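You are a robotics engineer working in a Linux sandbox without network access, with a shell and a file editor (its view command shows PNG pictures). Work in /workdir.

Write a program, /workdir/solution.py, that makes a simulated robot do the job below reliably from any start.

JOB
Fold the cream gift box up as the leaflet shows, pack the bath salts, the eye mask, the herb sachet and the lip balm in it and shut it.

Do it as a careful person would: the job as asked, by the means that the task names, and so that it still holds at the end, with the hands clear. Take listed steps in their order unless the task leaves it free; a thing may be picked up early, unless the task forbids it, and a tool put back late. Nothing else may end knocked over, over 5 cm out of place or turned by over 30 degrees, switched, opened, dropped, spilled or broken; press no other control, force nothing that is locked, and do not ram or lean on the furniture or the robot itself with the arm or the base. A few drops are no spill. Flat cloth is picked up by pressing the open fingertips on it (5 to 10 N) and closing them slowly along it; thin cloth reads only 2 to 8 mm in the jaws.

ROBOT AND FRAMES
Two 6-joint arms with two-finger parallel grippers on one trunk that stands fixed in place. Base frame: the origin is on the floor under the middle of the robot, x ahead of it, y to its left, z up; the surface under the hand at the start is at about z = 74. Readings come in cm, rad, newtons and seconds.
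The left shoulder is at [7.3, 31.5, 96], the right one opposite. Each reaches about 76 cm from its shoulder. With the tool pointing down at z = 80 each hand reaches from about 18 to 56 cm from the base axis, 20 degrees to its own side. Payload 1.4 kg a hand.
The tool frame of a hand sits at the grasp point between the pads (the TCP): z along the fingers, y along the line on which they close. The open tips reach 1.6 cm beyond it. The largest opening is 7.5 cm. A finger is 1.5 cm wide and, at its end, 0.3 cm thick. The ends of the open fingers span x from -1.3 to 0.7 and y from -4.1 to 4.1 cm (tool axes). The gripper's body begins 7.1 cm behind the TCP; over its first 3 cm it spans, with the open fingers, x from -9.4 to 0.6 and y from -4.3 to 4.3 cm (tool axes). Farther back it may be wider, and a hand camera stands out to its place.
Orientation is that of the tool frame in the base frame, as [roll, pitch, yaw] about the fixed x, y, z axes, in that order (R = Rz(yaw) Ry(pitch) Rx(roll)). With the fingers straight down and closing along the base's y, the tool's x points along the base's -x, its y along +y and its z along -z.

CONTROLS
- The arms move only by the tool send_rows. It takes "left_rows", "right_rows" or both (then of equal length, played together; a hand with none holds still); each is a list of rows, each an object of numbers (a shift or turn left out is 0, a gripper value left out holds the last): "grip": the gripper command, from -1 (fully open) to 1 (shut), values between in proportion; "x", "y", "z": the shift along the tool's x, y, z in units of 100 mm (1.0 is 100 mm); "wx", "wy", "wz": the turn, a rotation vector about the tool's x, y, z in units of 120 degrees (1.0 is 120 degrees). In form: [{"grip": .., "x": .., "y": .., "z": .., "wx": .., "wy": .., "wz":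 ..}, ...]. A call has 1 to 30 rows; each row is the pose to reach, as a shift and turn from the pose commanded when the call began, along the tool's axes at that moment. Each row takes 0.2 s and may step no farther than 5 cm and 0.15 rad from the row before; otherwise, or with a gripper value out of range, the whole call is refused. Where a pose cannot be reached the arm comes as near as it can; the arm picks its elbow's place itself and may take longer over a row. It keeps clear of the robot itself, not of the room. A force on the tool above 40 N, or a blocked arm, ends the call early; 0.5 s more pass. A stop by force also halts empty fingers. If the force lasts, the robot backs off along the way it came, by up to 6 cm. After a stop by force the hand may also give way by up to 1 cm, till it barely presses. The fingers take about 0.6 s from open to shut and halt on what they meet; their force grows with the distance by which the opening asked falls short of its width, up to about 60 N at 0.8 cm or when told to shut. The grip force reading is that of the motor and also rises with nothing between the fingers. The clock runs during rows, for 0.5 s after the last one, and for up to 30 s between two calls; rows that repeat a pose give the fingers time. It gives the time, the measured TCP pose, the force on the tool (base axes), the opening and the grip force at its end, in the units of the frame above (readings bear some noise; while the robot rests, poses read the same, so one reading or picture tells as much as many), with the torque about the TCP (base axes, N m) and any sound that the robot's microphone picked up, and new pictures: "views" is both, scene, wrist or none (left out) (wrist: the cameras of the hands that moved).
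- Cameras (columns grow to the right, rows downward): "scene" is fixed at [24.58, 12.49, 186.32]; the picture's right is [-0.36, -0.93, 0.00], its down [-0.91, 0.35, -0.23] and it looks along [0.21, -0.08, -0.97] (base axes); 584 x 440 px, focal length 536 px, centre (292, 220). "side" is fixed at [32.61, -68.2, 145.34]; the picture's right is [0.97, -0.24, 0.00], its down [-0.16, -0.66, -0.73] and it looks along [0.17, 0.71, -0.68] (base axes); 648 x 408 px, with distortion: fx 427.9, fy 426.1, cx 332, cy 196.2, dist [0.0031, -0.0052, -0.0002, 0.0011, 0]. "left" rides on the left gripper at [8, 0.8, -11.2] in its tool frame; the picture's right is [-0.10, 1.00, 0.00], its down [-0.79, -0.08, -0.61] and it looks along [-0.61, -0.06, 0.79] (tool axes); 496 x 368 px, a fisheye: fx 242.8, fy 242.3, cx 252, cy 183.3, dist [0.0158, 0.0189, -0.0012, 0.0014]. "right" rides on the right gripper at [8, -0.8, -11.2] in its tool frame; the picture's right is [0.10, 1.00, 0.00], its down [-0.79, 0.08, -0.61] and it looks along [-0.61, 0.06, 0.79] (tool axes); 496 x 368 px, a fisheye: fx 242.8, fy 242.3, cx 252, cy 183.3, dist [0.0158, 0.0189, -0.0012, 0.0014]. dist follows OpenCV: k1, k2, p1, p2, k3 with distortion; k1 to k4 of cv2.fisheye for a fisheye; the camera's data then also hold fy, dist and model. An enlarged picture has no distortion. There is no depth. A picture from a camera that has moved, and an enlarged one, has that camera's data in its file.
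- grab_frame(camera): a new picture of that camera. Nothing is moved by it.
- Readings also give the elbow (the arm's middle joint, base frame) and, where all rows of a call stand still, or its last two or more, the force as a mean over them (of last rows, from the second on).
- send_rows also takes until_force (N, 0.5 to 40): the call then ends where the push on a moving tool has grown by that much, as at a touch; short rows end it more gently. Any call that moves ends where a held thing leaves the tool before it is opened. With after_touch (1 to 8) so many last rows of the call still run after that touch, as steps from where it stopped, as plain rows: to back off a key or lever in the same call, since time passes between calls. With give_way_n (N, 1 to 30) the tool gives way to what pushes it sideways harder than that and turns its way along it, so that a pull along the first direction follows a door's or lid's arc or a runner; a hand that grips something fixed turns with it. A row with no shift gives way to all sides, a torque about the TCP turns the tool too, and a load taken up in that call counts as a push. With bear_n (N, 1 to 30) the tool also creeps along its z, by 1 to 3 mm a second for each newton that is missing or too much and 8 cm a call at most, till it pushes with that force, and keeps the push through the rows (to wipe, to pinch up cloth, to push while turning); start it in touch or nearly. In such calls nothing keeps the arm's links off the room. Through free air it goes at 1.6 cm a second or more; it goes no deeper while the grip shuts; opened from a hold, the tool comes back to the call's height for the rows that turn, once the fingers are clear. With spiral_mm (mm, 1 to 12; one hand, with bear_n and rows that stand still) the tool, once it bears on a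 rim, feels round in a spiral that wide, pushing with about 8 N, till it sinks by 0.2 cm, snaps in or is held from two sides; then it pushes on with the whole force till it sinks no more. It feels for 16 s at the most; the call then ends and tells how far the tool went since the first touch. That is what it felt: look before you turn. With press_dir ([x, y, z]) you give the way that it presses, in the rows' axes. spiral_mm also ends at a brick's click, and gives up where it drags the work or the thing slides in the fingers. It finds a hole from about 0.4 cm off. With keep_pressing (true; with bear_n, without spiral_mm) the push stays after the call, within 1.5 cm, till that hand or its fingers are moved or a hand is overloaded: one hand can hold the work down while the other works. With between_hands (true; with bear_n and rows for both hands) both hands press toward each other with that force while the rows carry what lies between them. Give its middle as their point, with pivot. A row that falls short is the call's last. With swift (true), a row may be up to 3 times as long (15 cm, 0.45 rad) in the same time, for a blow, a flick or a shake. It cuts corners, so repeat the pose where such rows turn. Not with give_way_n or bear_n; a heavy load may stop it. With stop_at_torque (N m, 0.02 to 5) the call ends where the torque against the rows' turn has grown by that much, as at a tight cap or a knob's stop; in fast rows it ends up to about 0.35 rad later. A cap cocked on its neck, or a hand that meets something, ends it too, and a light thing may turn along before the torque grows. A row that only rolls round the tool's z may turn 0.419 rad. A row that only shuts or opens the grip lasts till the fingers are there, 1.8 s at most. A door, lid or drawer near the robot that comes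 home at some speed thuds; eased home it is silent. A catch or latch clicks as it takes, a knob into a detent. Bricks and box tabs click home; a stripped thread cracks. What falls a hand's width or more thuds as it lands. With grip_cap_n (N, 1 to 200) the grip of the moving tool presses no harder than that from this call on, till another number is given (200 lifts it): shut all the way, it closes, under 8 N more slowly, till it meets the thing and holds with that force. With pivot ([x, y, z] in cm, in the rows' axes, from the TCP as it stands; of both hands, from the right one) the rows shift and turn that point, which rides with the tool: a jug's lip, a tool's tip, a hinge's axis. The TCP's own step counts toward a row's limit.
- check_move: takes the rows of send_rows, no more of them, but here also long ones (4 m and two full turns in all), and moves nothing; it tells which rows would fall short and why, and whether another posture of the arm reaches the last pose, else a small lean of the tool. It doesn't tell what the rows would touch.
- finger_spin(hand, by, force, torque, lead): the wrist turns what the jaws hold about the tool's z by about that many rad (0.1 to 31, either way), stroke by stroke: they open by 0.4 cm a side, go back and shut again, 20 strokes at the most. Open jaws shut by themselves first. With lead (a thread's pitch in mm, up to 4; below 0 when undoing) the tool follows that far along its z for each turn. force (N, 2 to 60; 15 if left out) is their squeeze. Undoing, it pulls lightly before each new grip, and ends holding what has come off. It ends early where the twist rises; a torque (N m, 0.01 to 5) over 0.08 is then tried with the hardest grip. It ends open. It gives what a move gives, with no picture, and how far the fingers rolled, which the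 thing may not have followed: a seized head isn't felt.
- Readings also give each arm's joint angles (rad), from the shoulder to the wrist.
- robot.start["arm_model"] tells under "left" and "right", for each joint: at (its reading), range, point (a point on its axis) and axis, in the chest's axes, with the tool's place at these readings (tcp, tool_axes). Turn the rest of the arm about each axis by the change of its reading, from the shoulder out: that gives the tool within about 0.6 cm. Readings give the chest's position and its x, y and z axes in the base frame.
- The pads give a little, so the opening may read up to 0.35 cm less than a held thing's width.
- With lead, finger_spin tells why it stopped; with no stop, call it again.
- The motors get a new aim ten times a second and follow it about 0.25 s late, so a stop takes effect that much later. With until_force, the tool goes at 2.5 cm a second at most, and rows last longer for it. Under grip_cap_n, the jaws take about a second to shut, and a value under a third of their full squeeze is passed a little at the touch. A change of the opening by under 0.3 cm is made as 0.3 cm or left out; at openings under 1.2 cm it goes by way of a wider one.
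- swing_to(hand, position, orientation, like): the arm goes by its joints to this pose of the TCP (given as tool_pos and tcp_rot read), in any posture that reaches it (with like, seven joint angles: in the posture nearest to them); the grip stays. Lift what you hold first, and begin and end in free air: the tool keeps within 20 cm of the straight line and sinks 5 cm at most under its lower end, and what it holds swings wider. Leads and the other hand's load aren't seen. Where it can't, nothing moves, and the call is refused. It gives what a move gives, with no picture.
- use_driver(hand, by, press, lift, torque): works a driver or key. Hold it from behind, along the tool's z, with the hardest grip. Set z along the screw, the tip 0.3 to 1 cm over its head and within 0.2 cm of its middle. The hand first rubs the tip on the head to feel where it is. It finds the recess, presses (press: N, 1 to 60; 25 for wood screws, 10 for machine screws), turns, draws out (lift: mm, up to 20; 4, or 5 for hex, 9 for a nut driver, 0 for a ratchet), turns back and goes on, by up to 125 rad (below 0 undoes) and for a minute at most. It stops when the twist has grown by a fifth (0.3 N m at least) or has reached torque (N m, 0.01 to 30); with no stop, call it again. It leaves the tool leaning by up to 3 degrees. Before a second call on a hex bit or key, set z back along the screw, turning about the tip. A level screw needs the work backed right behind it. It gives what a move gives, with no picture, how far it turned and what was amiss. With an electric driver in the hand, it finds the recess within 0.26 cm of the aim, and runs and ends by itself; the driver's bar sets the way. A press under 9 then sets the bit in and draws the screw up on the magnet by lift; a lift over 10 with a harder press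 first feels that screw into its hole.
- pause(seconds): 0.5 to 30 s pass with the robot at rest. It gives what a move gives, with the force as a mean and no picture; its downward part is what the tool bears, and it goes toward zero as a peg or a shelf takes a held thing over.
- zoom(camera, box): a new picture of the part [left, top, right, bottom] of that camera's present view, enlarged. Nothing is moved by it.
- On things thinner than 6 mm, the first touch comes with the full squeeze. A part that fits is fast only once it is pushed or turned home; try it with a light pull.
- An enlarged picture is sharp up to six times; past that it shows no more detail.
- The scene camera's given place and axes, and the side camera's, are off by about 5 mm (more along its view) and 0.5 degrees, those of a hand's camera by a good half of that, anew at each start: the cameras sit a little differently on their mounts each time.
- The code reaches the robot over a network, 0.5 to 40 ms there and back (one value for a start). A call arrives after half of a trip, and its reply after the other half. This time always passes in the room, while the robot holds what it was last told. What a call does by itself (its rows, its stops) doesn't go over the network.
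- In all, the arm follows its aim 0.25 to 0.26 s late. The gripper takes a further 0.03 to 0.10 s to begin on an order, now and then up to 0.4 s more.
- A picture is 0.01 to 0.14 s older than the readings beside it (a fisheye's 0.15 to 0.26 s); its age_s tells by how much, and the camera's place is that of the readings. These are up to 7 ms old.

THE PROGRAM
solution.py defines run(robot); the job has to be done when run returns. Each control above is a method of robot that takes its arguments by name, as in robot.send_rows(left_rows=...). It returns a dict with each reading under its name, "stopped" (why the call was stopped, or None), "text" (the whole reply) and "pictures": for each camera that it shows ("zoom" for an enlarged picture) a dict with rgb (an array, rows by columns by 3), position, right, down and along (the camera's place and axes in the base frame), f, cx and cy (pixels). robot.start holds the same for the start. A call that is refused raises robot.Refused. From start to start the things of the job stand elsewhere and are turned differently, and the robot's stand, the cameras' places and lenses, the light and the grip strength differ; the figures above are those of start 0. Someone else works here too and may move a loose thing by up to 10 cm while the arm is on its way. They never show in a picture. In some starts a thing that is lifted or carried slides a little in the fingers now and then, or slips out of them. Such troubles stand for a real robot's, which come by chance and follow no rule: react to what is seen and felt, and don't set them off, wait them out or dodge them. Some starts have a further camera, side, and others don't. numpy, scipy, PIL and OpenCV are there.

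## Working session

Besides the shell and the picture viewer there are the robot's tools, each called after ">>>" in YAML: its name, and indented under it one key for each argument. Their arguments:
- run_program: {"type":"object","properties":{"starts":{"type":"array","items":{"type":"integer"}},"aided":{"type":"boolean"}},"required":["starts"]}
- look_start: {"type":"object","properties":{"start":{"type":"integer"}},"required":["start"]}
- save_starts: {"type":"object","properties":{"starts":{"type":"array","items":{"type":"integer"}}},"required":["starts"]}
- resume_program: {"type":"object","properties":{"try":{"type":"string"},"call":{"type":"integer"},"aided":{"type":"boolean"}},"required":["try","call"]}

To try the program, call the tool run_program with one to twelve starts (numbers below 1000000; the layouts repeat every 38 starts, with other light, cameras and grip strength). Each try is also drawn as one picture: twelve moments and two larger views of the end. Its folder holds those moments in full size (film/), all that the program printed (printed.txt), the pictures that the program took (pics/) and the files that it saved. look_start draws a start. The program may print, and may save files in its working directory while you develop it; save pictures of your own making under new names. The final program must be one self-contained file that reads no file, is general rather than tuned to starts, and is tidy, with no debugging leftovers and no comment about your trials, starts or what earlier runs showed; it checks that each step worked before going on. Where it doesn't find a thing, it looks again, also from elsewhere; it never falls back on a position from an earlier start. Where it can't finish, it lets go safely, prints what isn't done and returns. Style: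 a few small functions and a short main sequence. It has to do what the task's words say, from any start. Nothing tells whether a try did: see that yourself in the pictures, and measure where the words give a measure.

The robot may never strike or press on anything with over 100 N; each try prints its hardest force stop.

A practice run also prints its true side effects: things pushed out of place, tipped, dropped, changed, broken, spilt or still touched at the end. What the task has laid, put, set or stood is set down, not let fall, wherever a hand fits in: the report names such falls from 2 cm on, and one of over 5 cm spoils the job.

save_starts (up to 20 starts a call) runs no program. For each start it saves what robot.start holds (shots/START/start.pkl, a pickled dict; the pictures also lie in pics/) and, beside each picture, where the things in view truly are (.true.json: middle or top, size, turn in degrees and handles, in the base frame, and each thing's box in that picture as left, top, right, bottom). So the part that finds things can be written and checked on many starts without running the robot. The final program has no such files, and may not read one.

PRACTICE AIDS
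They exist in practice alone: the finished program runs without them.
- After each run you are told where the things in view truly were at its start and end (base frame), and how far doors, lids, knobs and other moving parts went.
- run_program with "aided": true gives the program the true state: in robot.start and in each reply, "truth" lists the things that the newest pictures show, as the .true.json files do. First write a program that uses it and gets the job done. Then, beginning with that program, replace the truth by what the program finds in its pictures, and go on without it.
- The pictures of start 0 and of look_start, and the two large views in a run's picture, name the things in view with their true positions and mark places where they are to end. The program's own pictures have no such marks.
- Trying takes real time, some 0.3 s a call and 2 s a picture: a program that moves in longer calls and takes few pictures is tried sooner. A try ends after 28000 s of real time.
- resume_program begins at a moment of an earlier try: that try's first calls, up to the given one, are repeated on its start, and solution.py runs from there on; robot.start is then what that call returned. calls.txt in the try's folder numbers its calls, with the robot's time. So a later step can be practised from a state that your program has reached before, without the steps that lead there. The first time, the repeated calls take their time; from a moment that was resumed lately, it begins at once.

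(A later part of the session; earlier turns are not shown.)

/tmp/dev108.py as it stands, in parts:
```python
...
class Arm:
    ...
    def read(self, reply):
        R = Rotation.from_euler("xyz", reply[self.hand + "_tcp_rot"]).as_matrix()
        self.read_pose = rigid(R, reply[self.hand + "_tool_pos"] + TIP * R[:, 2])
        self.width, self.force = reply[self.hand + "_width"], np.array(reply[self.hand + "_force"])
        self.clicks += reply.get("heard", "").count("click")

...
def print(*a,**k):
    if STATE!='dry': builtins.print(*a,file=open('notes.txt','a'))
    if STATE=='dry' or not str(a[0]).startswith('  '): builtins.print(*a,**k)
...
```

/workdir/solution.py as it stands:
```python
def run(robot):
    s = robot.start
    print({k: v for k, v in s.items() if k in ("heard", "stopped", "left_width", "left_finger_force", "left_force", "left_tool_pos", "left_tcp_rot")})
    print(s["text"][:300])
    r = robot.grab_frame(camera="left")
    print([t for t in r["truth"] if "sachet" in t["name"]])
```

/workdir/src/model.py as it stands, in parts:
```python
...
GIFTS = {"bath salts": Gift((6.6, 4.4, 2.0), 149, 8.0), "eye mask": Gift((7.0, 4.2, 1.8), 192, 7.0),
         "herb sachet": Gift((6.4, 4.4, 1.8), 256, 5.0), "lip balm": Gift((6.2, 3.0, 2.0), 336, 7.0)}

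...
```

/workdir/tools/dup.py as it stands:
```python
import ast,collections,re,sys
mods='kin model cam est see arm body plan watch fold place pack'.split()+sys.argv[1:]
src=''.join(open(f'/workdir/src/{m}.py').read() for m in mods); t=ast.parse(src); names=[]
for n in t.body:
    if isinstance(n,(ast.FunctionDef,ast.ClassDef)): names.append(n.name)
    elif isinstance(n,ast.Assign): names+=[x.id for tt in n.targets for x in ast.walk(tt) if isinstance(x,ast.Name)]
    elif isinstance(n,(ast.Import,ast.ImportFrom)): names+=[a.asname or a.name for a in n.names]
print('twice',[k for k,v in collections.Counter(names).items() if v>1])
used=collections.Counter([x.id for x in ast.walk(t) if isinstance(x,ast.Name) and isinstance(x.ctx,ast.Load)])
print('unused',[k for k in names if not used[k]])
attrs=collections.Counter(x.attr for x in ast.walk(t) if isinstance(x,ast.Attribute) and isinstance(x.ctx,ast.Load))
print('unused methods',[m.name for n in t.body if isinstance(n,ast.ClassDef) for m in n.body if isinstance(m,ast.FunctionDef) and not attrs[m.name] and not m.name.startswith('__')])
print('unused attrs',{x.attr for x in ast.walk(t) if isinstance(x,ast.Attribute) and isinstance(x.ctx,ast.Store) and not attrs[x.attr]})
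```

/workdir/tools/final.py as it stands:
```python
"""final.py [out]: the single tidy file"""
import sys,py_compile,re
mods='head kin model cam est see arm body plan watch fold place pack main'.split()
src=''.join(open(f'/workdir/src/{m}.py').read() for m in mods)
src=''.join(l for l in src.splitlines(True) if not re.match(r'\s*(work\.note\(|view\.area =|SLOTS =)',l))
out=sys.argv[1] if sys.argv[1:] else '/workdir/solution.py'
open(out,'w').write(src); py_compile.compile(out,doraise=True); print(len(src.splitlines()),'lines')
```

```bash
cd /workdir; cat > tools/inhand.py <<'EOF'
import sys,glob,re,numpy as np
np.set_printoptions(precision=2,suppress=True,linewidth=170)
R=[]
for run in sys.argv[1:]:
  for d in sorted(glob.glob('runs/%03d_*'%int(run))):
    try: L=open(d+'/notes.txt').read().split('\n')
    except: continue
    last=None
    for l in L:
        m=re.match(r'\s*in hand (.*?) seen \[(.*?)\] \[(.*?)\] planned \[(.*?)\] \[(.*?)\] true \[(.*?)\]',l)
        if m: last=(m[1],*[np.array(m[i].split(),float) for i in range(2,7)])
        m=re.match(r'\s*room (.*?) (-?[\d.]+) \[(.*?)\] true \[(.*?)\]',l)
        if m and last and last[0]==m[1]:
            R.append((d[5:],*last,np.array(m[3].split(),float),np.array(m[4].split(),float))); last=None
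for g in sorted({r[1] for r in R}):
    S=[r for r in R if r[1]==g]
    e=np.array([r[2]-r[6] for r in S]); p=np.array([r[4]-r[6] for r in S]); f=np.array([[abs(r[8][0])-3.7,r[8][1]-(3.1 if r[8][1]>0 else -2.8),r[8][2]] for r in S])
    print(g,len(S),'seen-true',e.mean(0),e.std(0),'planned-true',p.mean(0),p.std(0),'final',f.mean(0),f.std(0))
    for r,ff in zip(S,f):
        if abs(ff[0])>0.6 or ff[2]>1.4 or abs(r[2]-r[6])[0]>0.7: print('    ',r[0],'seen',r[2],r[3],'plan',r[4],r[5],'true',r[6],'final',ff)
EOF
python3 tools/inhand.py 102 103 104 105 107 108 127 130
```

```text
bath salts 88 seen-true [ 0.06 -0.05 -0.23] [0.98 0.53 0.22] planned-true [ 0.04 -0.05 -0.27] [0.87 0.53 0.3 ] final [-0.02 -0.06  1.3 ] [0.31 0.43 0.  ]
     102_start382 seen [-0.04  0.   -0.5 ] [ 0.51 -0.   -0.86] plan [-0.18  0.   -0.68] [ 0.5  -0.   -0.87] true [-0.23  1.1  -0.29] final [-0.93 -0.27  1.3 ]
     102_start387 seen [ 0.65  0.   -0.72] [-0.27  0.   -0.96] plan [ 0.35  0.   -0.61] [-0.26  0.   -0.97] true [-0.34  0.48 -0.53] final [ 0.31 -0.45  1.3 ]
     102_start392 seen [ 0.6   0.   -0.67] [-0.28  0.   -0.96] plan [ 0.35  0.   -0.61] [-0.26  0.   -0.97] true [-1.65 -1.01 -0.74] final [ 0.06 -0.16  1.3 ]
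     102_start397 seen [ 0.59  0.   -0.63] [-0.27  0.   -0.96] plan [ 0.35  0.   -0.61] [-0.26  0.   -0.97] true [-0.62  0.21 -0.3 ] final [ 0.64 -0.06  1.3 ]
     102_start398 seen [-0.93  0.   -0.85] [ 0.28 -0.   -0.96] plan [-0.35  0.   -0.61] [ 0.26 -0.   -0.97] true [ 1.53  0.61 -0.42] final [ 0.4  -0.11  1.3 ]
     102_start399 seen [-0.24  0.   -0.67] [ 0.52 -0.   -0.86] plan [-0.18  0.   -0.68] [ 0.5  -0.   -0.87] true [ 0.49  0.46 -0.62] final [-0.24 -0.23  1.3 ]
     102_start400 seen [-0.63  0.   -0.77] [ 0.27 -0.   -0.96] plan [-0.35  0.   -0.61] [ 0.26 -0.   -0.97] true [ 0.41  0.18 -0.47] final [ 0.18 -0.24  1.3 ]
     102_start401 seen [-0.14  0.   -0.45] [ 0.51 -0.   -0.86] plan [-0.18  0.   -0.68] [ 0.5  -0.   -0.87] true [ 1.25  1.1  -0.69] final [-0.36 -0.01  1.3 ]
     103_start381 seen [ 1.09  0.   -0.7 ] [ 0.  0. -1.] plan [ 0.5  0.  -0.5] [ 0.  0. -1.] true [-0.91 -0.43 -0.75] final [0.52 0.12 1.3 ]
     103_start383 seen [-0.61  0.   -0.74] [ 0.27 -0.   -0.96] plan [-0.35  0.   -0.61] [ 0.26 -0.   -0.97] true [-1.41 -0.31 -0.74] final [-0.14  0.2   1.3 ]
     104_start388 seen [-0.2   0.03 -0.19] [ 0.52  0.13 -0.84] plan [-0.18  0.11 -0.67] [ 0.5   0.14 -0.86] true [-1.07  0.07 -0.23] final [-0.25 -0.09  1.3 ]
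     104_start393 seen [ 0.48 -0.09 -0.57] [-0.28 -0.15 -0.95] plan [ 0.35 -0.1  -0.6 ] [-0.26 -0.15 -0.95] true [ 1.99  0.62 -0.26] final [-0.26 -0.14  1.3 ]
     104_start404 seen [ 0.79  0.   -0.8 ] [-0.28  0.   -0.96] plan [ 0.35  0.   -0.61] [-0.26  0.   -0.97] true [-1.63 -0.26 -0.33] final [ 0.25 -0.24  1.3 ]
     104_start417 seen [-0.81  0.   -0.78] [ 0.28 -0.   -0.96] plan [-0.35  0.   -0.61] [ 0.26 -0.   -0.97] true [ 1.3  -0.12 -0.84] final [ 0.36 -0.32  1.3 ]
     105_start418 seen [-0.6   0.   -0.74] [ 0.28 -0.   -0.96] plan [-0.35  0.   -0.61] [ 0.26 -0.   -0.97] true [ 0.93  0.78 -0.79] final [0.27 0.03 1.3 ]
     105_start424 seen [ 0.42  0.   -0.81] [-0.52  0.   -0.85] plan [ 0.18  0.   -0.68] [-0.5   0.   -0.87] true [ 1.58  0.61 -0.46] final [ 0.18 -0.14  1.3 ]
     105_start427 seen [-0.19  0.   -0.61] [ 0.51 -0.   -0.86] plan [-0.18  0.   -0.68] [ 0.5  -0.   -0.87] true [ 0.55 -0.01 -0.45] final [-0.2  -0.49  1.3 ]
     105_start430 seen [-0.47  0.   -0.67] [ 0.27 -0.   -0.96] plan [-0.35  0.   -0.61] [ 0.26 -0.   -0.97] true [ 1.49  1.   -0.67] final [0.01 0.37 1.3 ]
     105_start442 seen [-1.13  0.   -0.87] [ 0.29 -0.   -0.96] plan [-0.35  0.   -0.61] [ 0.26 -0.   -0.97] true [-2.08 -0.42 -0.68] final [0.16 0.24 1.3 ]
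     107_start514 seen [-0.63  0.   -0.69] [ 0.26 -0.   -0.96] plan [-0.35  0.   -0.61] [ 0.26 -0.   -0.97] true [ 0.44  0.51 -0.18] final [0.42 0.23 1.3 ]
     107_start515 seen [-0.31  0.   -0.65] [ 0.51 -0.   -0.86] plan [-0.18  0.   -0.68] [ 0.5  -0.   -0.87] true [ 0.7   1.42 -0.56] final [-0.2   0.45  1.3 ]
     107_start518 seen [ 0.71  0.   -0.71] [-0.27  0.   -0.96] plan [ 0.35  0.   -0.61] [-0.26  0.   -0.97] true [-1.68 -0.5  -0.56] final [0.02 0.39 1.3 ]
     107_start525 seen [ 0.73  0.   -0.82] [-0.27  0.   -0.96] plan [ 0.35  0.   -0.61] [-0.26  0.   -0.97] true [-0.74 -0.44 -0.97] final [0.22 0.33 1.3 ]
     107_start531 seen [-0.31  0.   -0.6 ] [ 0.53 -0.   -0.85] plan [-0.18  0.   -0.68] [ 0.5  -0.   -0.87] true [ 0.86 -0.13 -0.37] final [-0.2  -0.64  1.3 ]
     107_start533 seen [ 0.32  0.   -0.74] [-0.53  0.   -0.85] plan [ 0.18  0.   -0.68] [-0.5   0.   -0.87] true [-0.56  0.05 -0.37] final [0.29 0.23 1.3 ]
     108_start535 seen [ 0.38  0.   -0.65] [-0.27  0.   -0.96] plan [ 0.35  0.   -0.61] [-0.26  0.   -0.97] true [-0.71 -0.71 -0.63] final [-0.17  0.33  1.3 ]
     108_start536 seen [ 0.58  0.   -0.7 ] [-0.28  0.   -0.96] plan [ 0.35  0.   -0.61] [-0.26  0.   -0.97] true [-0.5   0.05 -0.7 ] final [ 0.13 -0.04  1.3 ]
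     108_start540 seen [-0.12  0.02 -0.14] [ 0.52  0.13 -0.84] plan [-0.18  0.11 -0.67] [ 0.5   0.14 -0.86] true [-0.7  -0.41 -0.13] final [-0.99 -0.48  1.3 ]
     108_start556 seen [ 0.54  0.   -0.9 ] [-0.53  0.   -0.85] plan [ 0.18  0.   -0.68] [-0.5   0.   -0.87] true [-1.34 -0.67 -0.44] final [-0.27  0.12  1.3 ]
     108_start563 seen [ 0.6   0.   -0.83] [-0.28  0.   -0.96] plan [ 0.35  0.   -0.61] [-0.26  0.   -0.97] true [-1.07 -1.   -0.5 ] final [0.14 0.25 1.3 ]
     108_start570 seen [-0.3   0.   -0.81] [ 0.52 -0.   -0.85] plan [-0.18  0.   -0.68] [ 0.5  -0.   -0.87] true [ 1.23  0.98 -0.34] final [0.08 0.   1.3 ]
     108_start577 seen [ 0.82  0.   -0.83] [-0.28  0.   -0.96] plan [ 0.35  0.   -0.61] [-0.26  0.   -0.97] true [-0.5   0.4  -0.57] final [0.51 0.29 1.3 ]
     127_start433 seen [ 0.62  0.   -0.65] [-0.28  0.   -0.96] plan [ 0.35  0.   -0.61] [-0.26  0.   -0.97] true [-0.3  -0.28 -0.39] final [0.3  0.38 1.3 ]
     127_start543 seen [-0.5   0.   -0.43] [ 0.29 -0.   -0.96] plan [-0.35  0.   -0.61] [ 0.26 -0.   -0.97] true [ 0.26  0.14 -0.43] final [-0.08 -0.15  1.3 ]
     127_start570 seen [-0.36  0.   -0.88] [ 0.53 -0.   -0.85] plan [-0.18  0.   -0.68] [ 0.5  -0.   -0.87] true [ 1.31  0.98 -0.26] final [ 0.02 -0.23  1.3 ]
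     127_start84 seen [ 0.16 -0.04 -0.24] [-0.52 -0.13 -0.84] plan [ 0.18 -0.11 -0.67] [-0.5  -0.14 -0.86] true [-0.59  0.1  -0.17] final [-0.16 -0.73  1.3 ]
     130_start2016 seen [-0.27  0.   -0.68] [ 0.52 -0.   -0.86] plan [-0.18  0.   -0.68] [ 0.5  -0.   -0.87] true [ 0.79  0.87 -0.7 ] final [-0.43 -0.46  1.3 ]
     130_start2017 seen [ 0.45  0.   -0.7 ] [-0.27  0.   -0.96] plan [ 0.35  0.   -0.61] [-0.26  0.   -0.97] true [-1.14 -0.38 -0.39] final [-0.25 -0.09  1.3 ]
eye mask 88 seen-true [-0.02 -0.07 -0.23] [0.98 0.56 0.23] planned-true [-0.01 -0.08 -0.26] [0.88 0.56 0.26] final [0.16 0.07 1.21] [0.31 0.51 0.13]
     102_start382 seen [-0.7   0.   -0.69] [ 0.28 -0.   -0.96] plan [-0.35  0.   -0.61] [ 0.26 -0.   -0.97] true [ 0.96  1.35 -0.33] final [0.32 0.65 1.2 ]
     102_start386 seen [ 0.64  0.   -0.72] [-0.28  0.   -0.96] plan [ 0.35  0.   -0.61] [-0.26  0.   -0.97] true [ 1.41  0.78 -0.71] final [0.32 0.65 1.2 ]
     102_start389 seen [-0.49  0.   -0.6 ] [ 0.27 -0.   -0.96] plan [-0.35  0.   -0.61] [ 0.26 -0.   -0.97] true [ 0.32  0.21 -0.58] final [0.45 0.51 1.2 ]
     102_start392 seen [-0.57  0.   -0.71] [ 0.28 -0.   -0.96] plan [-0.35  0.   -0.61] [ 0.26 -0.   -0.97] true [-1.6  -1.26 -0.58] final [0.4  0.72 1.2 ]
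     102_start399 seen [-0.63  0.   -0.67] [ 0.27 -0.   -0.96] plan [-0.35  0.   -0.61] [ 0.26 -0.   -0.97] true [ 0.97  0.7  -0.62] final [0.38 0.59 1.2 ]
     102_start400 seen [-0.56  0.   -0.69] [ 0.27 -0.   -0.96] plan [-0.35  0.   -0.61] [ 0.26 -0.   -0.97] true [ 0.16  0.44 -0.2 ] final [0.26 0.75 1.2 ]
     102_start401 seen [-0.01  0.   -0.47] [ 0.5  -0.   -0.87] plan [-0.18  0.   -0.68] [ 0.5  -0.   -0.87] true [ 1.17  0.92 -0.62] final [0.16 0.47 1.2 ]
     103_start381 seen [-0.43  0.   -0.68] [ 0.26 -0.   -0.96] plan [-0.35  0.   -0.61] [ 0.26 -0.   -0.97] true [ 0.33  0.42 -0.74] final [-0.54  0.3   1.2 ]
     103_start383 seen [ 0.07  0.   -0.1 ] [-0.27  0.   -0.96] plan [ 0.35  0.   -0.61] [-0.26  0.   -0.97] true [-0.72 -0.6  -0.08] final [0.15 0.4  1.2 ]
     103_start406 seen [-0.53  0.   -0.7 ] [ 0.28 -0.   -0.96] plan [-0.35  0.   -0.61] [ 0.26 -0.   -0.97] true [0.15 1.05 0.08] final [ 0.18 -2.57  2.4 ]
     103_start407 seen [-0.57  0.   -0.48] [ 0.3  -0.   -0.95] plan [-0.35  0.   -0.61] [ 0.26 -0.   -0.97] true [ 0.74 -0.4  -0.39] final [-0.04  0.64  1.2 ]
     103_start408 seen [-0.29  0.   -0.44] [ 0.27 -0.   -0.96] plan [-0.35  0.   -0.61] [ 0.26 -0.   -0.97] true [-0.42 -0.89 -0.52] final [0.61 0.78 1.2 ]
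     103_start409 seen [ 0.58  0.   -0.67] [-0.27  0.   -0.96] plan [ 0.35  0.   -0.61] [-0.26  0.   -0.97] true [-0.58 -0.55 -0.65] final [0.61 0.78 1.2 ]
     104_start388 seen [ 0.64  0.   -0.66] [-0.29  0.   -0.96] plan [ 0.35  0.   -0.61] [-0.26  0.   -0.97] true [-0.5   0.08 -0.33] final [0.27 0.88 1.2 ]
     104_start393 seen [ 0.29  0.   -0.61] [-0.53  0.   -0.85] plan [ 0.18  0.   -0.68] [-0.5   0.   -0.87] true [ 1.91  0.78 -0.19] final [0.39 0.77 1.2 ]
     104_start403 seen [-0.25  0.   -0.02] [-0.68  0.   -0.73] plan [ 0.04  0.   -0.71] [-0.67  0.   -0.74] true [0.57 0.28 0.38] final [ 0.66 -0.11  1.2 ]
     104_start404 seen [ 0.39  0.   -0.69] [-0.52  0.   -0.86] plan [ 0.18  0.   -0.68] [-0.5   0.   -0.87] true [-1.43 -0.39 -0.48] final [0.35 0.65 1.2 ]
     105_start418 seen [-0.39  0.   -0.73] [ 0.51 -0.   -0.86] plan [-0.18  0.   -0.68] [ 0.5  -0.   -0.87] true [ 0.74  1.07 -0.46] final [-0.13 -0.27  1.2 ]
     105_start420 seen [-0.72  0.   -0.77] [ 0.28 -0.   -0.96] plan [-0.35  0.   -0.61] [ 0.26 -0.   -0.97] true [ 0.96  1.08 -0.74] final [ 0.48 -0.33  1.2 ]
     105_start424 seen [ 0.87  0.   -0.76] [-0.28  0.   -0.96] plan [ 0.35  0.   -0.61] [-0.26  0.   -0.97] true [ 1.81  0.44 -0.63] final [ 0.6  -0.19  1.2 ]
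     105_start430 seen [ 0.33  0.   -0.5 ] [-0.28  0.   -0.96] plan [ 0.35  0.   -0.61] [-0.26  0.   -0.97] true [-1.24 -1.1  -0.49] final [ 0.47 -0.47  1.2 ]
     105_start433 seen [ 0.61  0.   -0.67] [-0.28  0.   -0.96] plan [ 0.35  0.   -0.61] [-0.26  0.   -0.97] true [-0.29  0.03 -0.54] final [ 0.41 -0.25  1.2 ]
     105_start442 seen [ 0.41  0.   -0.72] [-0.53  0.   -0.85] plan [ 0.18  0.   -0.68] [-0.5   0.   -0.87] true [-1.96 -0.05 -0.48] final [ 0.6  -0.11  1.2 ]
     105_start449 seen [ 0.46  0.   -1.04] [-0.5   0.   -0.87] plan [ 0.18  0.   -0.68] [-0.5   0.   -0.87] true [-0.58 -0.94 -0.48] final [-0.17 -0.17  1.2 ]
     107_start518 seen [ 0.25  0.   -0.65] [-0.52  0.   -0.86] plan [ 0.18  0.   -0.68] [-0.5   0.   -0.87] true [-1.37 -0.28 -0.35] final [0.24 0.08 1.2 ]
     107_start524 seen [ 0.53  0.   -0.65] [-0.26  0.   -0.97] plan [ 0.35  0.   -0.61] [-0.26  0.   -0.97] true [-0.94 -0.48 -0.83] final [ 0.41 -0.54  1.2 ]
     107_start525 seen [ 0.4   0.   -0.84] [-0.52  0.   -0.86] plan [ 0.18  0.   -0.68] [-0.5   0.   -0.87] true [-0.66 -0.38 -0.41] final [ 0.23 -0.13  1.2 ]
     107_start526 seen [-0.76  0.   -0.79] [ 0.27 -0.   -0.96] plan [-0.35  0.   -0.61] [ 0.26 -0.   -0.97] true [ 0.42 -0.68 -0.54] final [ 0.1  -0.37  1.2 ]
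     107_start528 seen [-0.99  0.   -0.71] [ 0.29 -0.   -0.96] plan [-0.35  0.   -0.61] [ 0.26 -0.   -0.97] true [ 0.71 -0.18 -0.51] final [-0.01 -0.22  1.2 ]
     107_start529 seen [-0.49  0.   -0.65] [ 0.27 -0.   -0.96] plan [-0.35  0.   -0.61] [ 0.26 -0.   -0.97] true [ 0.54 -0.17 -0.5 ] final [ 0.26 -0.38  1.2 ]
     107_start530 seen [ 0.56  0.   -0.69] [-0.27  0.   -0.96] plan [ 0.35  0.   -0.61] [-0.26  0.   -0.97] true [-0.26  0.22 -0.6 ] final [ 0.52 -0.4   1.2 ]
     107_start531 seen [-0.64  0.   -0.69] [ 0.29 -0.   -0.96] plan [-0.35  0.   -0.61] [ 0.26 -0.   -0.97] true [ 1.08 -0.16 -0.45] final [ 0.28 -0.1   1.2 ]
     107_start533 seen [ 0.55  0.   -0.69] [-0.28  0.   -0.96] plan [ 0.35  0.   -0.61] [-0.26  0.   -0.97] true [-0.43  0.13 -0.55] final [ 0.19 -0.1   1.2 ]
     108_start535 seen [-0.25  0.   -0.73] [ 0.51 -0.   -0.86] plan [-0.18  0.   -0.68] [ 0.5  -0.   -0.87] true [-0.97 -0.73 -0.62] final [0.02 0.06 1.2 ]
     108_start536 seen [ 0.32  0.   -0.67] [-0.53  0.   -0.85] plan [ 0.18  0.   -0.68] [-0.5   0.   -0.87] true [-0.61  0.28 -0.53] final [ 0.21 -0.27  1.2 ]
     108_start548 seen [-0.17  0.   -0.5 ] [ 0.5  -0.   -0.87] plan [-0.18  0.   -0.68] [ 0.5  -0.   -0.87] true [-0.03  0.2  -0.16] final [-0.61  0.18  1.2 ]
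     108_start549 seen [ 0.49  0.   -0.61] [-0.29  0.   -0.96] plan [ 0.35  0.   -0.61] [-0.26  0.   -0.97] true [-0.58  0.19 -0.46] final [ 0.36 -0.53  1.2 ]
     108_start556 seen [ 0.35  0.   -0.86] [-0.52  0.   -0.85] plan [ 0.18  0.   -0.68] [-0.5   0.   -0.87] true [-0.97 -0.45  0.03] final [ 0.09 -0.51  1.2 ]
     108_start563 seen [ 0.36  0.   -0.7 ] [-0.52  0.   -0.86] plan [ 0.18  0.   -0.68] [-0.5   0.   -0.87] true [-0.89 -0.85 -0.01] final [0.22 0.01 1.2 ]
     108_start570 seen [-0.58  0.   -0.71] [ 0.27 -0.   -0.96] plan [-0.35  0.   -0.61] [ 0.26 -0.   -0.97] true [ 1.39  0.81 -0.32] final [ 0.13 -0.02  1.2 ]
     127_start388 seen [ 0.46  0.   -0.6 ] [-0.28  0.   -0.96] plan [ 0.35  0.   -0.61] [-0.26  0.   -0.97] true [-0.72 -0.4  -0.56] final [ 0.15 -0.23  1.2 ]
     127_start415 seen [-0.48  0.   -0.51] [ 0.26 -0.   -0.97] plan [-0.35  0.   -0.61] [ 0.26 -0.   -0.97] true [ 0.69 -0.29 -0.04] final [-0.17 -0.08  1.2 ]
     127_start433 seen [ 0.64  0.   -0.7 ] [-0.28  0.   -0.96] plan [ 0.35  0.   -0.61] [-0.26  0.   -0.97] true [-0.4   0.01 -0.22] final [ 0.28 -0.1   1.2 ]
     127_start524 seen [ 0.46  0.   -0.58] [-0.27  0.   -0.96] plan [ 0.35  0.   -0.61] [-0.26  0.   -0.97] true [-0.8  -0.44 -0.64] final [ 0.43 -0.26  1.2 ]
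     127_start529 seen [-0.42  0.   -0.65] [ 0.26 -0.   -0.96] plan [-0.35  0.   -0.61] [ 0.26 -0.   -0.97] true [ 0.4  -0.22 -0.33] final [ 0.25 -0.24  1.2 ]
     127_start543 seen [-0.56  0.   -0.49] [ 0.32 -0.   -0.95] plan [-0.35  0.   -0.61] [ 0.26 -0.   -0.97] true [ 0.46  0.23 -0.27] final [ 0.04 -0.21  1.2 ]
     127_start570 seen [-0.48  0.   -0.61] [ 0.26 -0.   -0.96] plan [-0.35  0.   -0.61] [ 0.26 -0.   -0.97] true [ 1.    0.87 -0.38] final [0.52 0.   1.2 ]
     130_start2010 seen [-0.68  0.   -0.64] [ 0.28 -0.   -0.96] plan [-0.35  0.   -0.61] [ 0.26 -0.   -0.97] true [ 0.16 -0.31 -0.51] final [ 0.   -0.08  1.2 ]
     130_start2015 seen [ 0.58  0.   -0.68] [-0.29  0.   -0.96] plan [ 0.35  0.   -0.61] [-0.26  0.   -0.97] true [-0.39  0.16 -0.5 ] final [ 0.22 -0.31  1.2 ]
     130_start2016 seen [-0.4   0.   -0.46] [ 0.29 -0.   -0.96] plan [-0.35  0.   -0.61] [ 0.26 -0.   -0.97] true [ 0.91  0.99 -0.4 ] final [-0.13 -0.21  1.2 ]
     130_start2017 seen [ 0.67  0.   -0.78] [-0.27  0.   -0.96] plan [ 0.35  0.   -0.61] [-0.26  0.   -0.97] true [-1.27 -0.6  -0.19] final [ 0.14 -0.38  1.2 ]
herb sachet 87 seen-true [ 0.1  -0.04 -0.28] [0.85 0.55 0.25] planned-true [ 0.09 -0.05 -0.32] [0.77 0.55 0.33] final [-0.02 -0.06  1.21] [0.31 0.4  0.1 ]
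     102_start389 seen [-0.47  0.   -0.61] [ 0.26 -0.   -0.97] plan [-0.35  0.   -0.61] [ 0.26 -0.   -0.97] true [ 0.37 -0.07 -0.36] final [ 0.25 -0.1   1.2 ]
     102_start392 seen [-0.25  0.   -0.57] [ 0.51 -0.   -0.86] plan [-0.18  0.   -0.68] [ 0.5  -0.   -0.87] true [-1.26 -1.14 -0.34] final [-0.44 -0.3   1.2 ]
     102_start398 seen [-0.24  0.   -0.49] [ 0.51 -0.   -0.86] plan [-0.18  0.   -0.68] [ 0.5  -0.   -0.87] true [ 0.73  0.72 -0.47] final [-0.22  0.49  1.2 ]
     102_start399 seen [-0.44  0.   -0.66] [ 0.26 -0.   -0.97] plan [-0.35  0.   -0.61] [ 0.26 -0.   -0.97] true [ 0.71  0.31 -0.67] final [ 0.23 -0.17  1.2 ]
     102_start400 seen [ 0.35 -0.   -0.17] [ 0.66 -0.   -0.75] plan [-0.04  0.   -0.71] [ 0.67 -0.   -0.74] true [-1.1   0.42  0.34] final [-0.78  0.05  1.2 ]
     103_start383 seen [-0.69  0.   -0.71] [ 0.27 -0.   -0.96] plan [-0.35  0.   -0.61] [ 0.26 -0.   -0.97] true [-1.63 -0.37 -0.51] final [-0.05 -0.15  1.2 ]
     104_start388 seen [ 0.69  0.   -0.76] [-0.28  0.   -0.96] plan [ 0.35  0.   -0.61] [-0.26  0.   -0.97] true [-0.24 -0.2  -0.58] final [ 0.02 -0.08  1.2 ]
     104_start393 seen [ 0.74  0.   -0.79] [-0.28  0.   -0.96] plan [ 0.35  0.   -0.61] [-0.26  0.   -0.97] true [ 2.2   0.67 -0.41] final [-0.06  0.83  1.2 ]
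     104_start414 seen [-0.69  0.   -0.61] [ 0.3  -0.   -0.95] plan [-0.35  0.   -0.61] [ 0.26 -0.   -0.97] true [ 0.26 -0.18 -0.3 ] final [ 0.02 -0.08  1.2 ]
     104_start415 seen [-0.49  0.   -0.61] [ 0.26 -0.   -0.97] plan [-0.35  0.   -0.61] [ 0.26 -0.   -0.97] true [ 0.46 -0.25 -0.43] final [0.43 0.03 1.2 ]
     104_start416 seen [ 0.48  0.   -0.63] [-0.27  0.   -0.96] plan [ 0.35  0.   -0.61] [-0.26  0.   -0.97] true [-0.75  0.43 -0.71] final [0.12 0.05 1.2 ]
     104_start417 seen [-0.55  0.   -0.43] [ 0.01 -0.   -1.  ] plan [-0.5  0.  -0.5] [ 0.  0. -1.] true [ 0.88  0.08 -0.06] final [0.24 0.6  1.2 ]
     105_start418 seen [-0.3   0.   -0.65] [ 0.5  -0.   -0.87] plan [-0.18  0.   -0.68] [ 0.5  -0.   -0.87] true [ 0.49  1.2  -0.36] final [-0.45  0.21  1.2 ]
     105_start425 seen [ 0.71  0.   -0.75] [-0.28  0.   -0.96] plan [ 0.35  0.   -0.61] [-0.26  0.   -0.97] true [-0.3   0.23 -0.23] final [ 0.05 -0.75  1.2 ]
     105_start427 seen [-0.55  0.   -0.66] [ 0.28 -0.   -0.96] plan [-0.35  0.   -0.61] [ 0.26 -0.   -0.97] true [ 0.85 -0.03 -0.43] final [ 0.11 -0.23  1.2 ]
     105_start430 seen [ 0.32  0.   -0.48] [-0.52  0.   -0.86] plan [ 0.18  0.   -0.68] [-0.5   0.   -0.87] true [-1.33 -1.3  -0.34] final [-0.43 -0.25  1.2 ]
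     105_start442 seen [-0.45  0.1  -0.61] [ 0.29  0.15 -0.94] plan [-0.35  0.1  -0.6 ] [ 0.26  0.15 -0.95] true [-1.57 -0.07  0.09] final [-0.17 -0.08  1.2 ]
     105_start449 seen [ 0.78  0.   -1.13] [-0.5   0.   -0.86] plan [ 0.18  0.   -0.68] [-0.5   0.   -0.87] true [-0.94 -0.64 -0.71] final [-0.03 -0.3   1.2 ]
     107_start515 seen [-0.54  0.   -0.77] [ 0.27 -0.   -0.96] plan [-0.35  0.   -0.61] [ 0.26 -0.   -0.97] true [-0.1   1.53 -0.65] final [-0.42 -0.35  2.1 ]
     107_start518 seen [ 0.27  0.   -0.67] [-0.51  0.   -0.86] plan [ 0.18  0.   -0.68] [-0.5   0.   -0.87] true [-1.44 -0.34 -0.48] final [ 0.07 -0.19  1.2 ]
     107_start525 seen [ 0.47  0.   -0.81] [-0.52  0.   -0.86] plan [ 0.18  0.   -0.68] [-0.5   0.   -0.87] true [-0.72 -0.21 -0.33] final [ 0.15 -0.7   1.2 ]
     107_start528 seen [-0.94  0.   -0.62] [ 0.01 -0.   -1.  ] plan [-0.5  0.  -0.5] [ 0.  0. -1.] true [ 1.26  0.15 -0.76] final [0.18 0.09 1.2 ]
     107_start530 seen [ 0.58  0.   -0.64] [-0.26  0.   -0.97] plan [ 0.35  0.   -0.61] [-0.26  0.   -0.97] true [-0.43  0.   -0.64] final [0.5  0.01 1.2 ]
     108_start535 seen [ 0.4   0.   -0.58] [-0.3   0.   -0.95] plan [ 0.35  0.   -0.61] [-0.26  0.   -0.97] true [-1.   -0.52 -0.34] final [-0.09 -0.07  1.2 ]
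     108_start536 seen [-1.15  0.    1.22] [ 0.51 -0.   -0.86] plan [-0.18  0.   -0.68] [ 0.5  -0.   -0.87] true [-0.14  0.07  1.22] final [-0.87 -0.19  1.2 ]
     108_start549 seen [-0.46 -0.07 -0.44] [ 0.29 -0.15 -0.95] plan [-0.35 -0.1  -0.6 ] [ 0.26 -0.15 -0.95] true [0.58 0.04 0.32] final [ 0.02 -0.05  1.2 ]
     108_start556 seen [ 0.1   0.   -0.58] [-0.69  0.   -0.72] plan [ 0.04  0.   -0.71] [-0.67  0.   -0.74] true [-1.07 -0.63  0.03] final [ 0.36 -0.32  1.2 ]
     108_start563 seen [ 0.29  0.   -0.59] [-0.53  0.   -0.85] plan [ 0.18  0.   -0.68] [-0.5   0.   -0.87] true [-0.54 -0.76  0.41] final [ 0.05 -0.35  1.2 ]
     108_start570 seen [ 0.19  0.   -0.51] [-0.52  0.   -0.86] plan [ 0.18  0.   -0.68] [-0.5   0.   -0.87] true [ 1.13  1.09 -0.11] final [-0.01  0.35  1.2 ]
     108_start577 seen [ 0.98  0.   -0.93] [-0.28  0.   -0.96] plan [ 0.35  0.   -0.61] [-0.26  0.   -0.97] true [-1.12  0.6  -0.19] final [-0.27 -0.57  1.2 ]
     127_start410 seen [-0.32  0.   -0.83] [ 0.51 -0.   -0.86] plan [-0.18  0.   -0.68] [ 0.5  -0.   -0.87] true [-1.31 -0.67 -0.14] final [ 0.14 -0.21  1.2 ]
     127_start524 seen [ 0.3   0.   -0.73] [-0.51  0.   -0.86] plan [ 0.18  0.   -0.68] [-0.5   0.   -0.87] true [-1.07 -0.6  -0.46] final [0.14 0.08 1.2 ]
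     127_start570 seen [-0.29  0.   -0.72] [ 0.5  -0.   -0.87] plan [-0.18  0.   -0.68] [ 0.5  -0.   -0.87] true [ 1.1   1.04 -0.17] final [-0.11  0.19  1.2 ]
     127_start84 seen [ 0.54  0.   -0.73] [-0.29  0.   -0.96] plan [ 0.35  0.   -0.61] [-0.26  0.   -0.97] true [-0.32 -0.05 -0.2 ] final [ 0.11 -0.39  1.2 ]
     130_start2016 seen [-0.19  0.   -0.65] [ 0.51 -0.   -0.86] plan [-0.18  0.   -0.68] [ 0.5  -0.   -0.87] true [ 0.66  1.05 -0.56] final [-0.08  0.13  1.2 ]
     130_start2017 seen [ 0.22  0.   -0.71] [-0.5   0.   -0.87] plan [ 0.18  0.   -0.68] [-0.5   0.   -0.87] true [-1.61 -0.62 -0.23] final [ 0.71 -0.02  1.2 ]
lip balm 87 seen-true [ 0.1  -0.05 -0.41] [1.   0.53 0.23] planned-true [ 0.08 -0.05 -0.32] [0.95 0.53 0.3 ] final [0.04 0.11 1.32] [0.36 0.47 0.11]
     102_start387 seen [ 0.28 -0.13 -0.81] [-0.51 -0.13 -0.85] plan [ 0.18 -0.11 -0.67] [-0.5  -0.14 -0.86] true [-0.51  0.39 -0.25] final [ 0.48 -0.03  1.3 ]
     102_start392 seen [-0.21  0.   -0.77] [ 0.51 -0.   -0.86] plan [-0.18  0.   -0.68] [ 0.5  -0.   -0.87] true [-1.58 -1.22 -0.54] final [0.01 0.56 1.3 ]
     102_start395 seen [ 0.23  0.   -0.88] [-0.51  0.   -0.86] plan [ 0.18  0.   -0.68] [-0.5   0.   -0.87] true [-0.59 -0.03 -0.66] final [0.38 0.38 1.3 ]
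     102_start398 seen [-0.33  0.   -0.89] [ 0.51 -0.   -0.86] plan [-0.18  0.   -0.68] [ 0.5  -0.   -0.87] true [ 1.49  0.72 -0.47] final [0.49 0.4  1.3 ]
     102_start399 seen [-0.2  0.  -0.7] [ 0.5  -0.   -0.86] plan [-0.18  0.   -0.68] [ 0.5  -0.   -0.87] true [ 0.52  0.56 -0.63] final [0.09 0.64 1.3 ]
     103_start381 seen [ 0.68  0.   -0.7 ] [ 0.  0. -1.] plan [ 0.5  0.  -0.5] [ 0.  0. -1.] true [-0.76 -0.27 -0.66] final [ 0.25 -0.13  1.3 ]
     103_start406 seen [-0.2   0.   -0.72] [ 0.5  -0.   -0.87] plan [-0.18  0.   -0.68] [ 0.5  -0.   -0.87] true [-0.16  1.15 -0.13] final [ 1.26 -2.96  1.8 ]
     103_start408 seen [-0.26  0.   -0.81] [ 0.51 -0.   -0.86] plan [-0.18  0.   -0.68] [ 0.5  -0.   -0.87] true [-1.13 -0.69 -0.48] final [0.38 0.38 1.3 ]
     103_start409 seen [ 0.33  0.   -0.86] [-0.54  0.   -0.84] plan [ 0.18  0.   -0.68] [-0.5   0.   -0.87] true [-1.22 -0.39 -0.35] final [0.66 0.39 1.3 ]
     104_start393 seen [ 0.21  0.   -0.83] [-0.49  0.   -0.87] plan [ 0.18  0.   -0.68] [-0.5   0.   -0.87] true [ 2.23  0.59 -0.53] final [0.49 0.02 1.3 ]
     104_start404 seen [ 0.44  0.   -0.88] [-0.52  0.   -0.86] plan [ 0.18  0.   -0.68] [-0.5   0.   -0.87] true [-1.83 -0.33 -0.62] final [ 0.44 -0.52  1.3 ]
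     104_start415 seen [-0.41  0.   -0.71] [ 0.26 -0.   -0.97] plan [-0.35  0.   -0.61] [ 0.26 -0.   -0.97] true [ 0.37  0.12 -0.47] final [0.61 0.78 1.3 ]
     104_start417 seen [-0.53  0.   -0.71] [ 0.27 -0.   -0.96] plan [-0.35  0.   -0.61] [ 0.26 -0.   -0.97] true [ 1.14 -0.13 -0.55] final [0.34 0.46 1.3 ]
     105_start418 seen [-0.61  0.   -0.94] [ 0.26 -0.   -0.97] plan [-0.35  0.   -0.61] [ 0.26 -0.   -0.97] true [ 0.92  1.02 -0.74] final [0.05 0.23 1.3 ]
     105_start420 seen [-0.46  0.   -0.89] [ 0.26 -0.   -0.97] plan [-0.35  0.   -0.61] [ 0.26 -0.   -0.97] true [ 0.88  1.24 -0.76] final [0.2  0.03 1.3 ]
     105_start423 seen [ 0.21  0.   -0.8 ] [-0.51  0.   -0.86] plan [ 0.18  0.   -0.68] [-0.5   0.   -0.87] true [ 0.96 -0.   -0.38] final [ 0.29 -0.39  1.3 ]
     105_start424 seen [-0.34  0.   -0.63] [ 0.26 -0.   -0.96] plan [-0.35  0.   -0.61] [ 0.26 -0.   -0.97] true [ 1.15  0.73 -0.42] final [0.08 0.03 1.3 ]
     105_start430 seen [ 0.5   0.   -0.84] [-0.26  0.   -0.97] plan [ 0.35  0.   -0.61] [-0.26  0.   -0.97] true [-2.03 -1.18 -0.38] final [-0.52 -0.2   1.3 ]
     105_start442 seen [ 0.32  0.   -0.84] [-0.52  0.   -0.86] plan [ 0.18  0.   -0.68] [-0.5   0.   -0.87] true [-1.97 -0.05 -0.41] final [ 0.85 -0.22  1.3 ]
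     105_start449 seen [ 0.58 -0.14 -0.86] [-0.26 -0.15 -0.95] plan [ 0.35 -0.1  -0.6 ] [-0.26 -0.15 -0.95] true [-1.1  -0.59 -0.48] final [-0.45 -0.1   1.3 ]
     107_start514 seen [-0.23  0.   -0.77] [ 0.5  -0.   -0.87] plan [-0.18  0.   -0.68] [ 0.5  -0.   -0.87] true [ 0.53  0.39 -0.31] final [0.34 0.02 1.3 ]
     107_start518 seen [ 0.29  0.   -0.45] [-0.27  0.   -0.96] plan [ 0.35  0.   -0.61] [-0.26  0.   -0.97] true [-1.83 -0.32  0.05] final [-0.73  0.1   1.3 ]
     107_start524 seen [-0.58  0.   -0.81] [ 0.25 -0.   -0.97] plan [-0.35  0.   -0.61] [ 0.26 -0.   -0.97] true [-1.61 -0.58 -0.39] final [-0.18 -0.14  1.3 ]
     107_start525 seen [ 0.47 -0.11 -0.7 ] [-0.27 -0.15 -0.95] plan [ 0.35 -0.1  -0.6 ] [-0.26 -0.15 -0.95] true [-0.67 -0.23 -0.31] final [ 0.01 -0.22  1.3 ]
     107_start526 seen [-0.57  0.   -1.03] [ 0.26 -0.   -0.97] plan [-0.35  0.   -0.61] [ 0.26 -0.   -0.97] true [ 0.39 -0.54 -0.77] final [0.29 0.09 1.3 ]
     107_start528 seen [ 0.56  0.   -0.76] [-0.28  0.   -0.96] plan [ 0.35  0.   -0.61] [-0.26  0.   -0.97] true [ 0.92 -0.15 -0.1 ] final [-0.71  0.16  1.3 ]
     107_start529 seen [-0.38  0.   -0.64] [ 0.26 -0.   -0.97] plan [-0.35  0.   -0.61] [ 0.26 -0.   -0.97] true [ 0.42 -0.02 -0.36] final [ 0.13 -0.04  1.3 ]
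     107_start531 seen [ 0.48  0.   -1.01] [-0.27  0.   -0.96] plan [ 0.35  0.   -0.61] [-0.26  0.   -0.97] true [ 1.34  0.05 -0.59] final [-0.49  0.22  1.3 ]
     107_start533 seen [ 0.75  0.   -0.96] [-0.27  0.   -0.96] plan [ 0.35  0.   -0.61] [-0.26  0.   -0.97] true [-0.92 -0.14 -0.45] final [-0.2   0.36  1.3 ]
     108_start535 seen [ 0.64  0.   -0.82] [-0.25  0.   -0.97] plan [ 0.35  0.   -0.61] [-0.26  0.   -0.97] true [-1.48 -0.58 -0.62] final [-0.3   0.17  1.3 ]
     108_start540 seen [ 0.61  0.   -0.9 ] [-0.26  0.   -0.97] plan [ 0.35  0.   -0.61] [-0.26  0.   -0.97] true [ 0.74 -0.48 -0.5 ] final [-0.86  0.03  2.2 ]
     108_start543 seen [-0.09  0.   -0.11] [-0.27  0.   -0.96] plan [ 0.35  0.   -0.61] [-0.26  0.   -0.97] true [0.1  0.22 0.72] final [-0.72  0.02  1.3 ]
     108_start549 seen [ 0.29  0.   -0.77] [-0.52  0.   -0.86] plan [ 0.18  0.   -0.68] [-0.5   0.   -0.87] true [-0.79  0.11 -0.02] final [ 0.32 -0.38  1.3 ]
     108_start563 seen [ 0.57 -0.14 -0.89] [-0.27 -0.15 -0.95] plan [ 0.35 -0.1  -0.6 ] [-0.26 -0.15 -0.95] true [-1.22 -0.66 -0.38] final [-0.27 -0.2   1.3 ]
     108_start570 seen [-0.54  0.   -0.89] [ 0.25 -0.   -0.97] plan [-0.35  0.   -0.61] [ 0.26 -0.   -0.97] true [ 1.41  0.96 -0.28] final [0.06 0.2  1.3 ]
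     108_start577 seen [ 0.19 -0.1  -0.64] [-0.52 -0.13 -0.85] plan [ 0.18 -0.11 -0.67] [-0.5  -0.14 -0.86] true [-0.65  0.57  0.23] final [ 0.63 -0.16  1.3 ]
     127_start410 seen [-0.45  0.   -0.86] [ 0.27 -0.   -0.96] plan [-0.35  0.   -0.61] [ 0.26 -0.   -0.97] true [-1.26 -0.61 -0.35] final [-0.15 -0.02  1.3 ]
     127_start415 seen [-0.37  0.   -0.64] [ 0.28 -0.   -0.96] plan [-0.35  0.   -0.61] [ 0.26 -0.   -0.97] true [ 0.56 -0.1  -0.23] final [-0.07  0.04  1.3 ]
     127_start524 seen [-0.23  0.   -0.41] [ 0.27 -0.   -0.96] plan [-0.35  0.   -0.61] [ 0.26 -0.   -0.97] true [-0.94 -0.54  0.39] final [-0.29  0.15  1.3 ]
     127_start529 seen [-0.28  0.   -0.48] [ 0.26 -0.   -0.97] plan [-0.35  0.   -0.61] [ 0.26 -0.   -0.97] true [ 0.7  -0.04  0.06] final [-0.13  0.11  1.3 ]
     127_start570 seen [-0.29  0.   -0.62] [ 0.25 -0.   -0.97] plan [-0.35  0.   -0.61] [ 0.26 -0.   -0.97] true [ 1.08  1.   -0.06] final [0.07 0.36 1.3 ]
     130_start2015 seen [-0.47  0.   -0.78] [ 0.26 -0.   -0.96] plan [-0.35  0.   -0.61] [ 0.26 -0.   -0.97] true [ 0.53 -0.15 -0.47] final [-0.09  0.06  1.3 ]
     130_start2016 seen [-0.45  0.   -0.66] [ 0.28 -0.   -0.96] plan [-0.35  0.   -0.61] [ 0.26 -0.   -0.97] true [ 1.17  1.05 -0.38] final [-0.16  0.    1.3 ]
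     130_start2017 seen [-0.8   0.   -0.86] [ 0.27 -0.   -0.96] plan [-0.35  0.   -0.61] [ 0.26 -0.   -0.97] true [-1.94 -0.57 -0.73] final [-0.15  0.14  1.3 ]
```

```bash
cd /workdir; sed -i 's/Gift((6.4, 4.4, 1.8), 256, 5.0)/Gift((6.4, 4.4, 1.8), 256, 3.0)/' src/model.py; python3 tools/final.py; python3 tools/dup.py main; cp solution.py old/solution_133.py; cp -r src old/src_133
```

```text
2395 lines
twice ['Step']
unused ['SLOTS', 'run']
unused methods []
unused attrs {'__doc__', 'area'}
```

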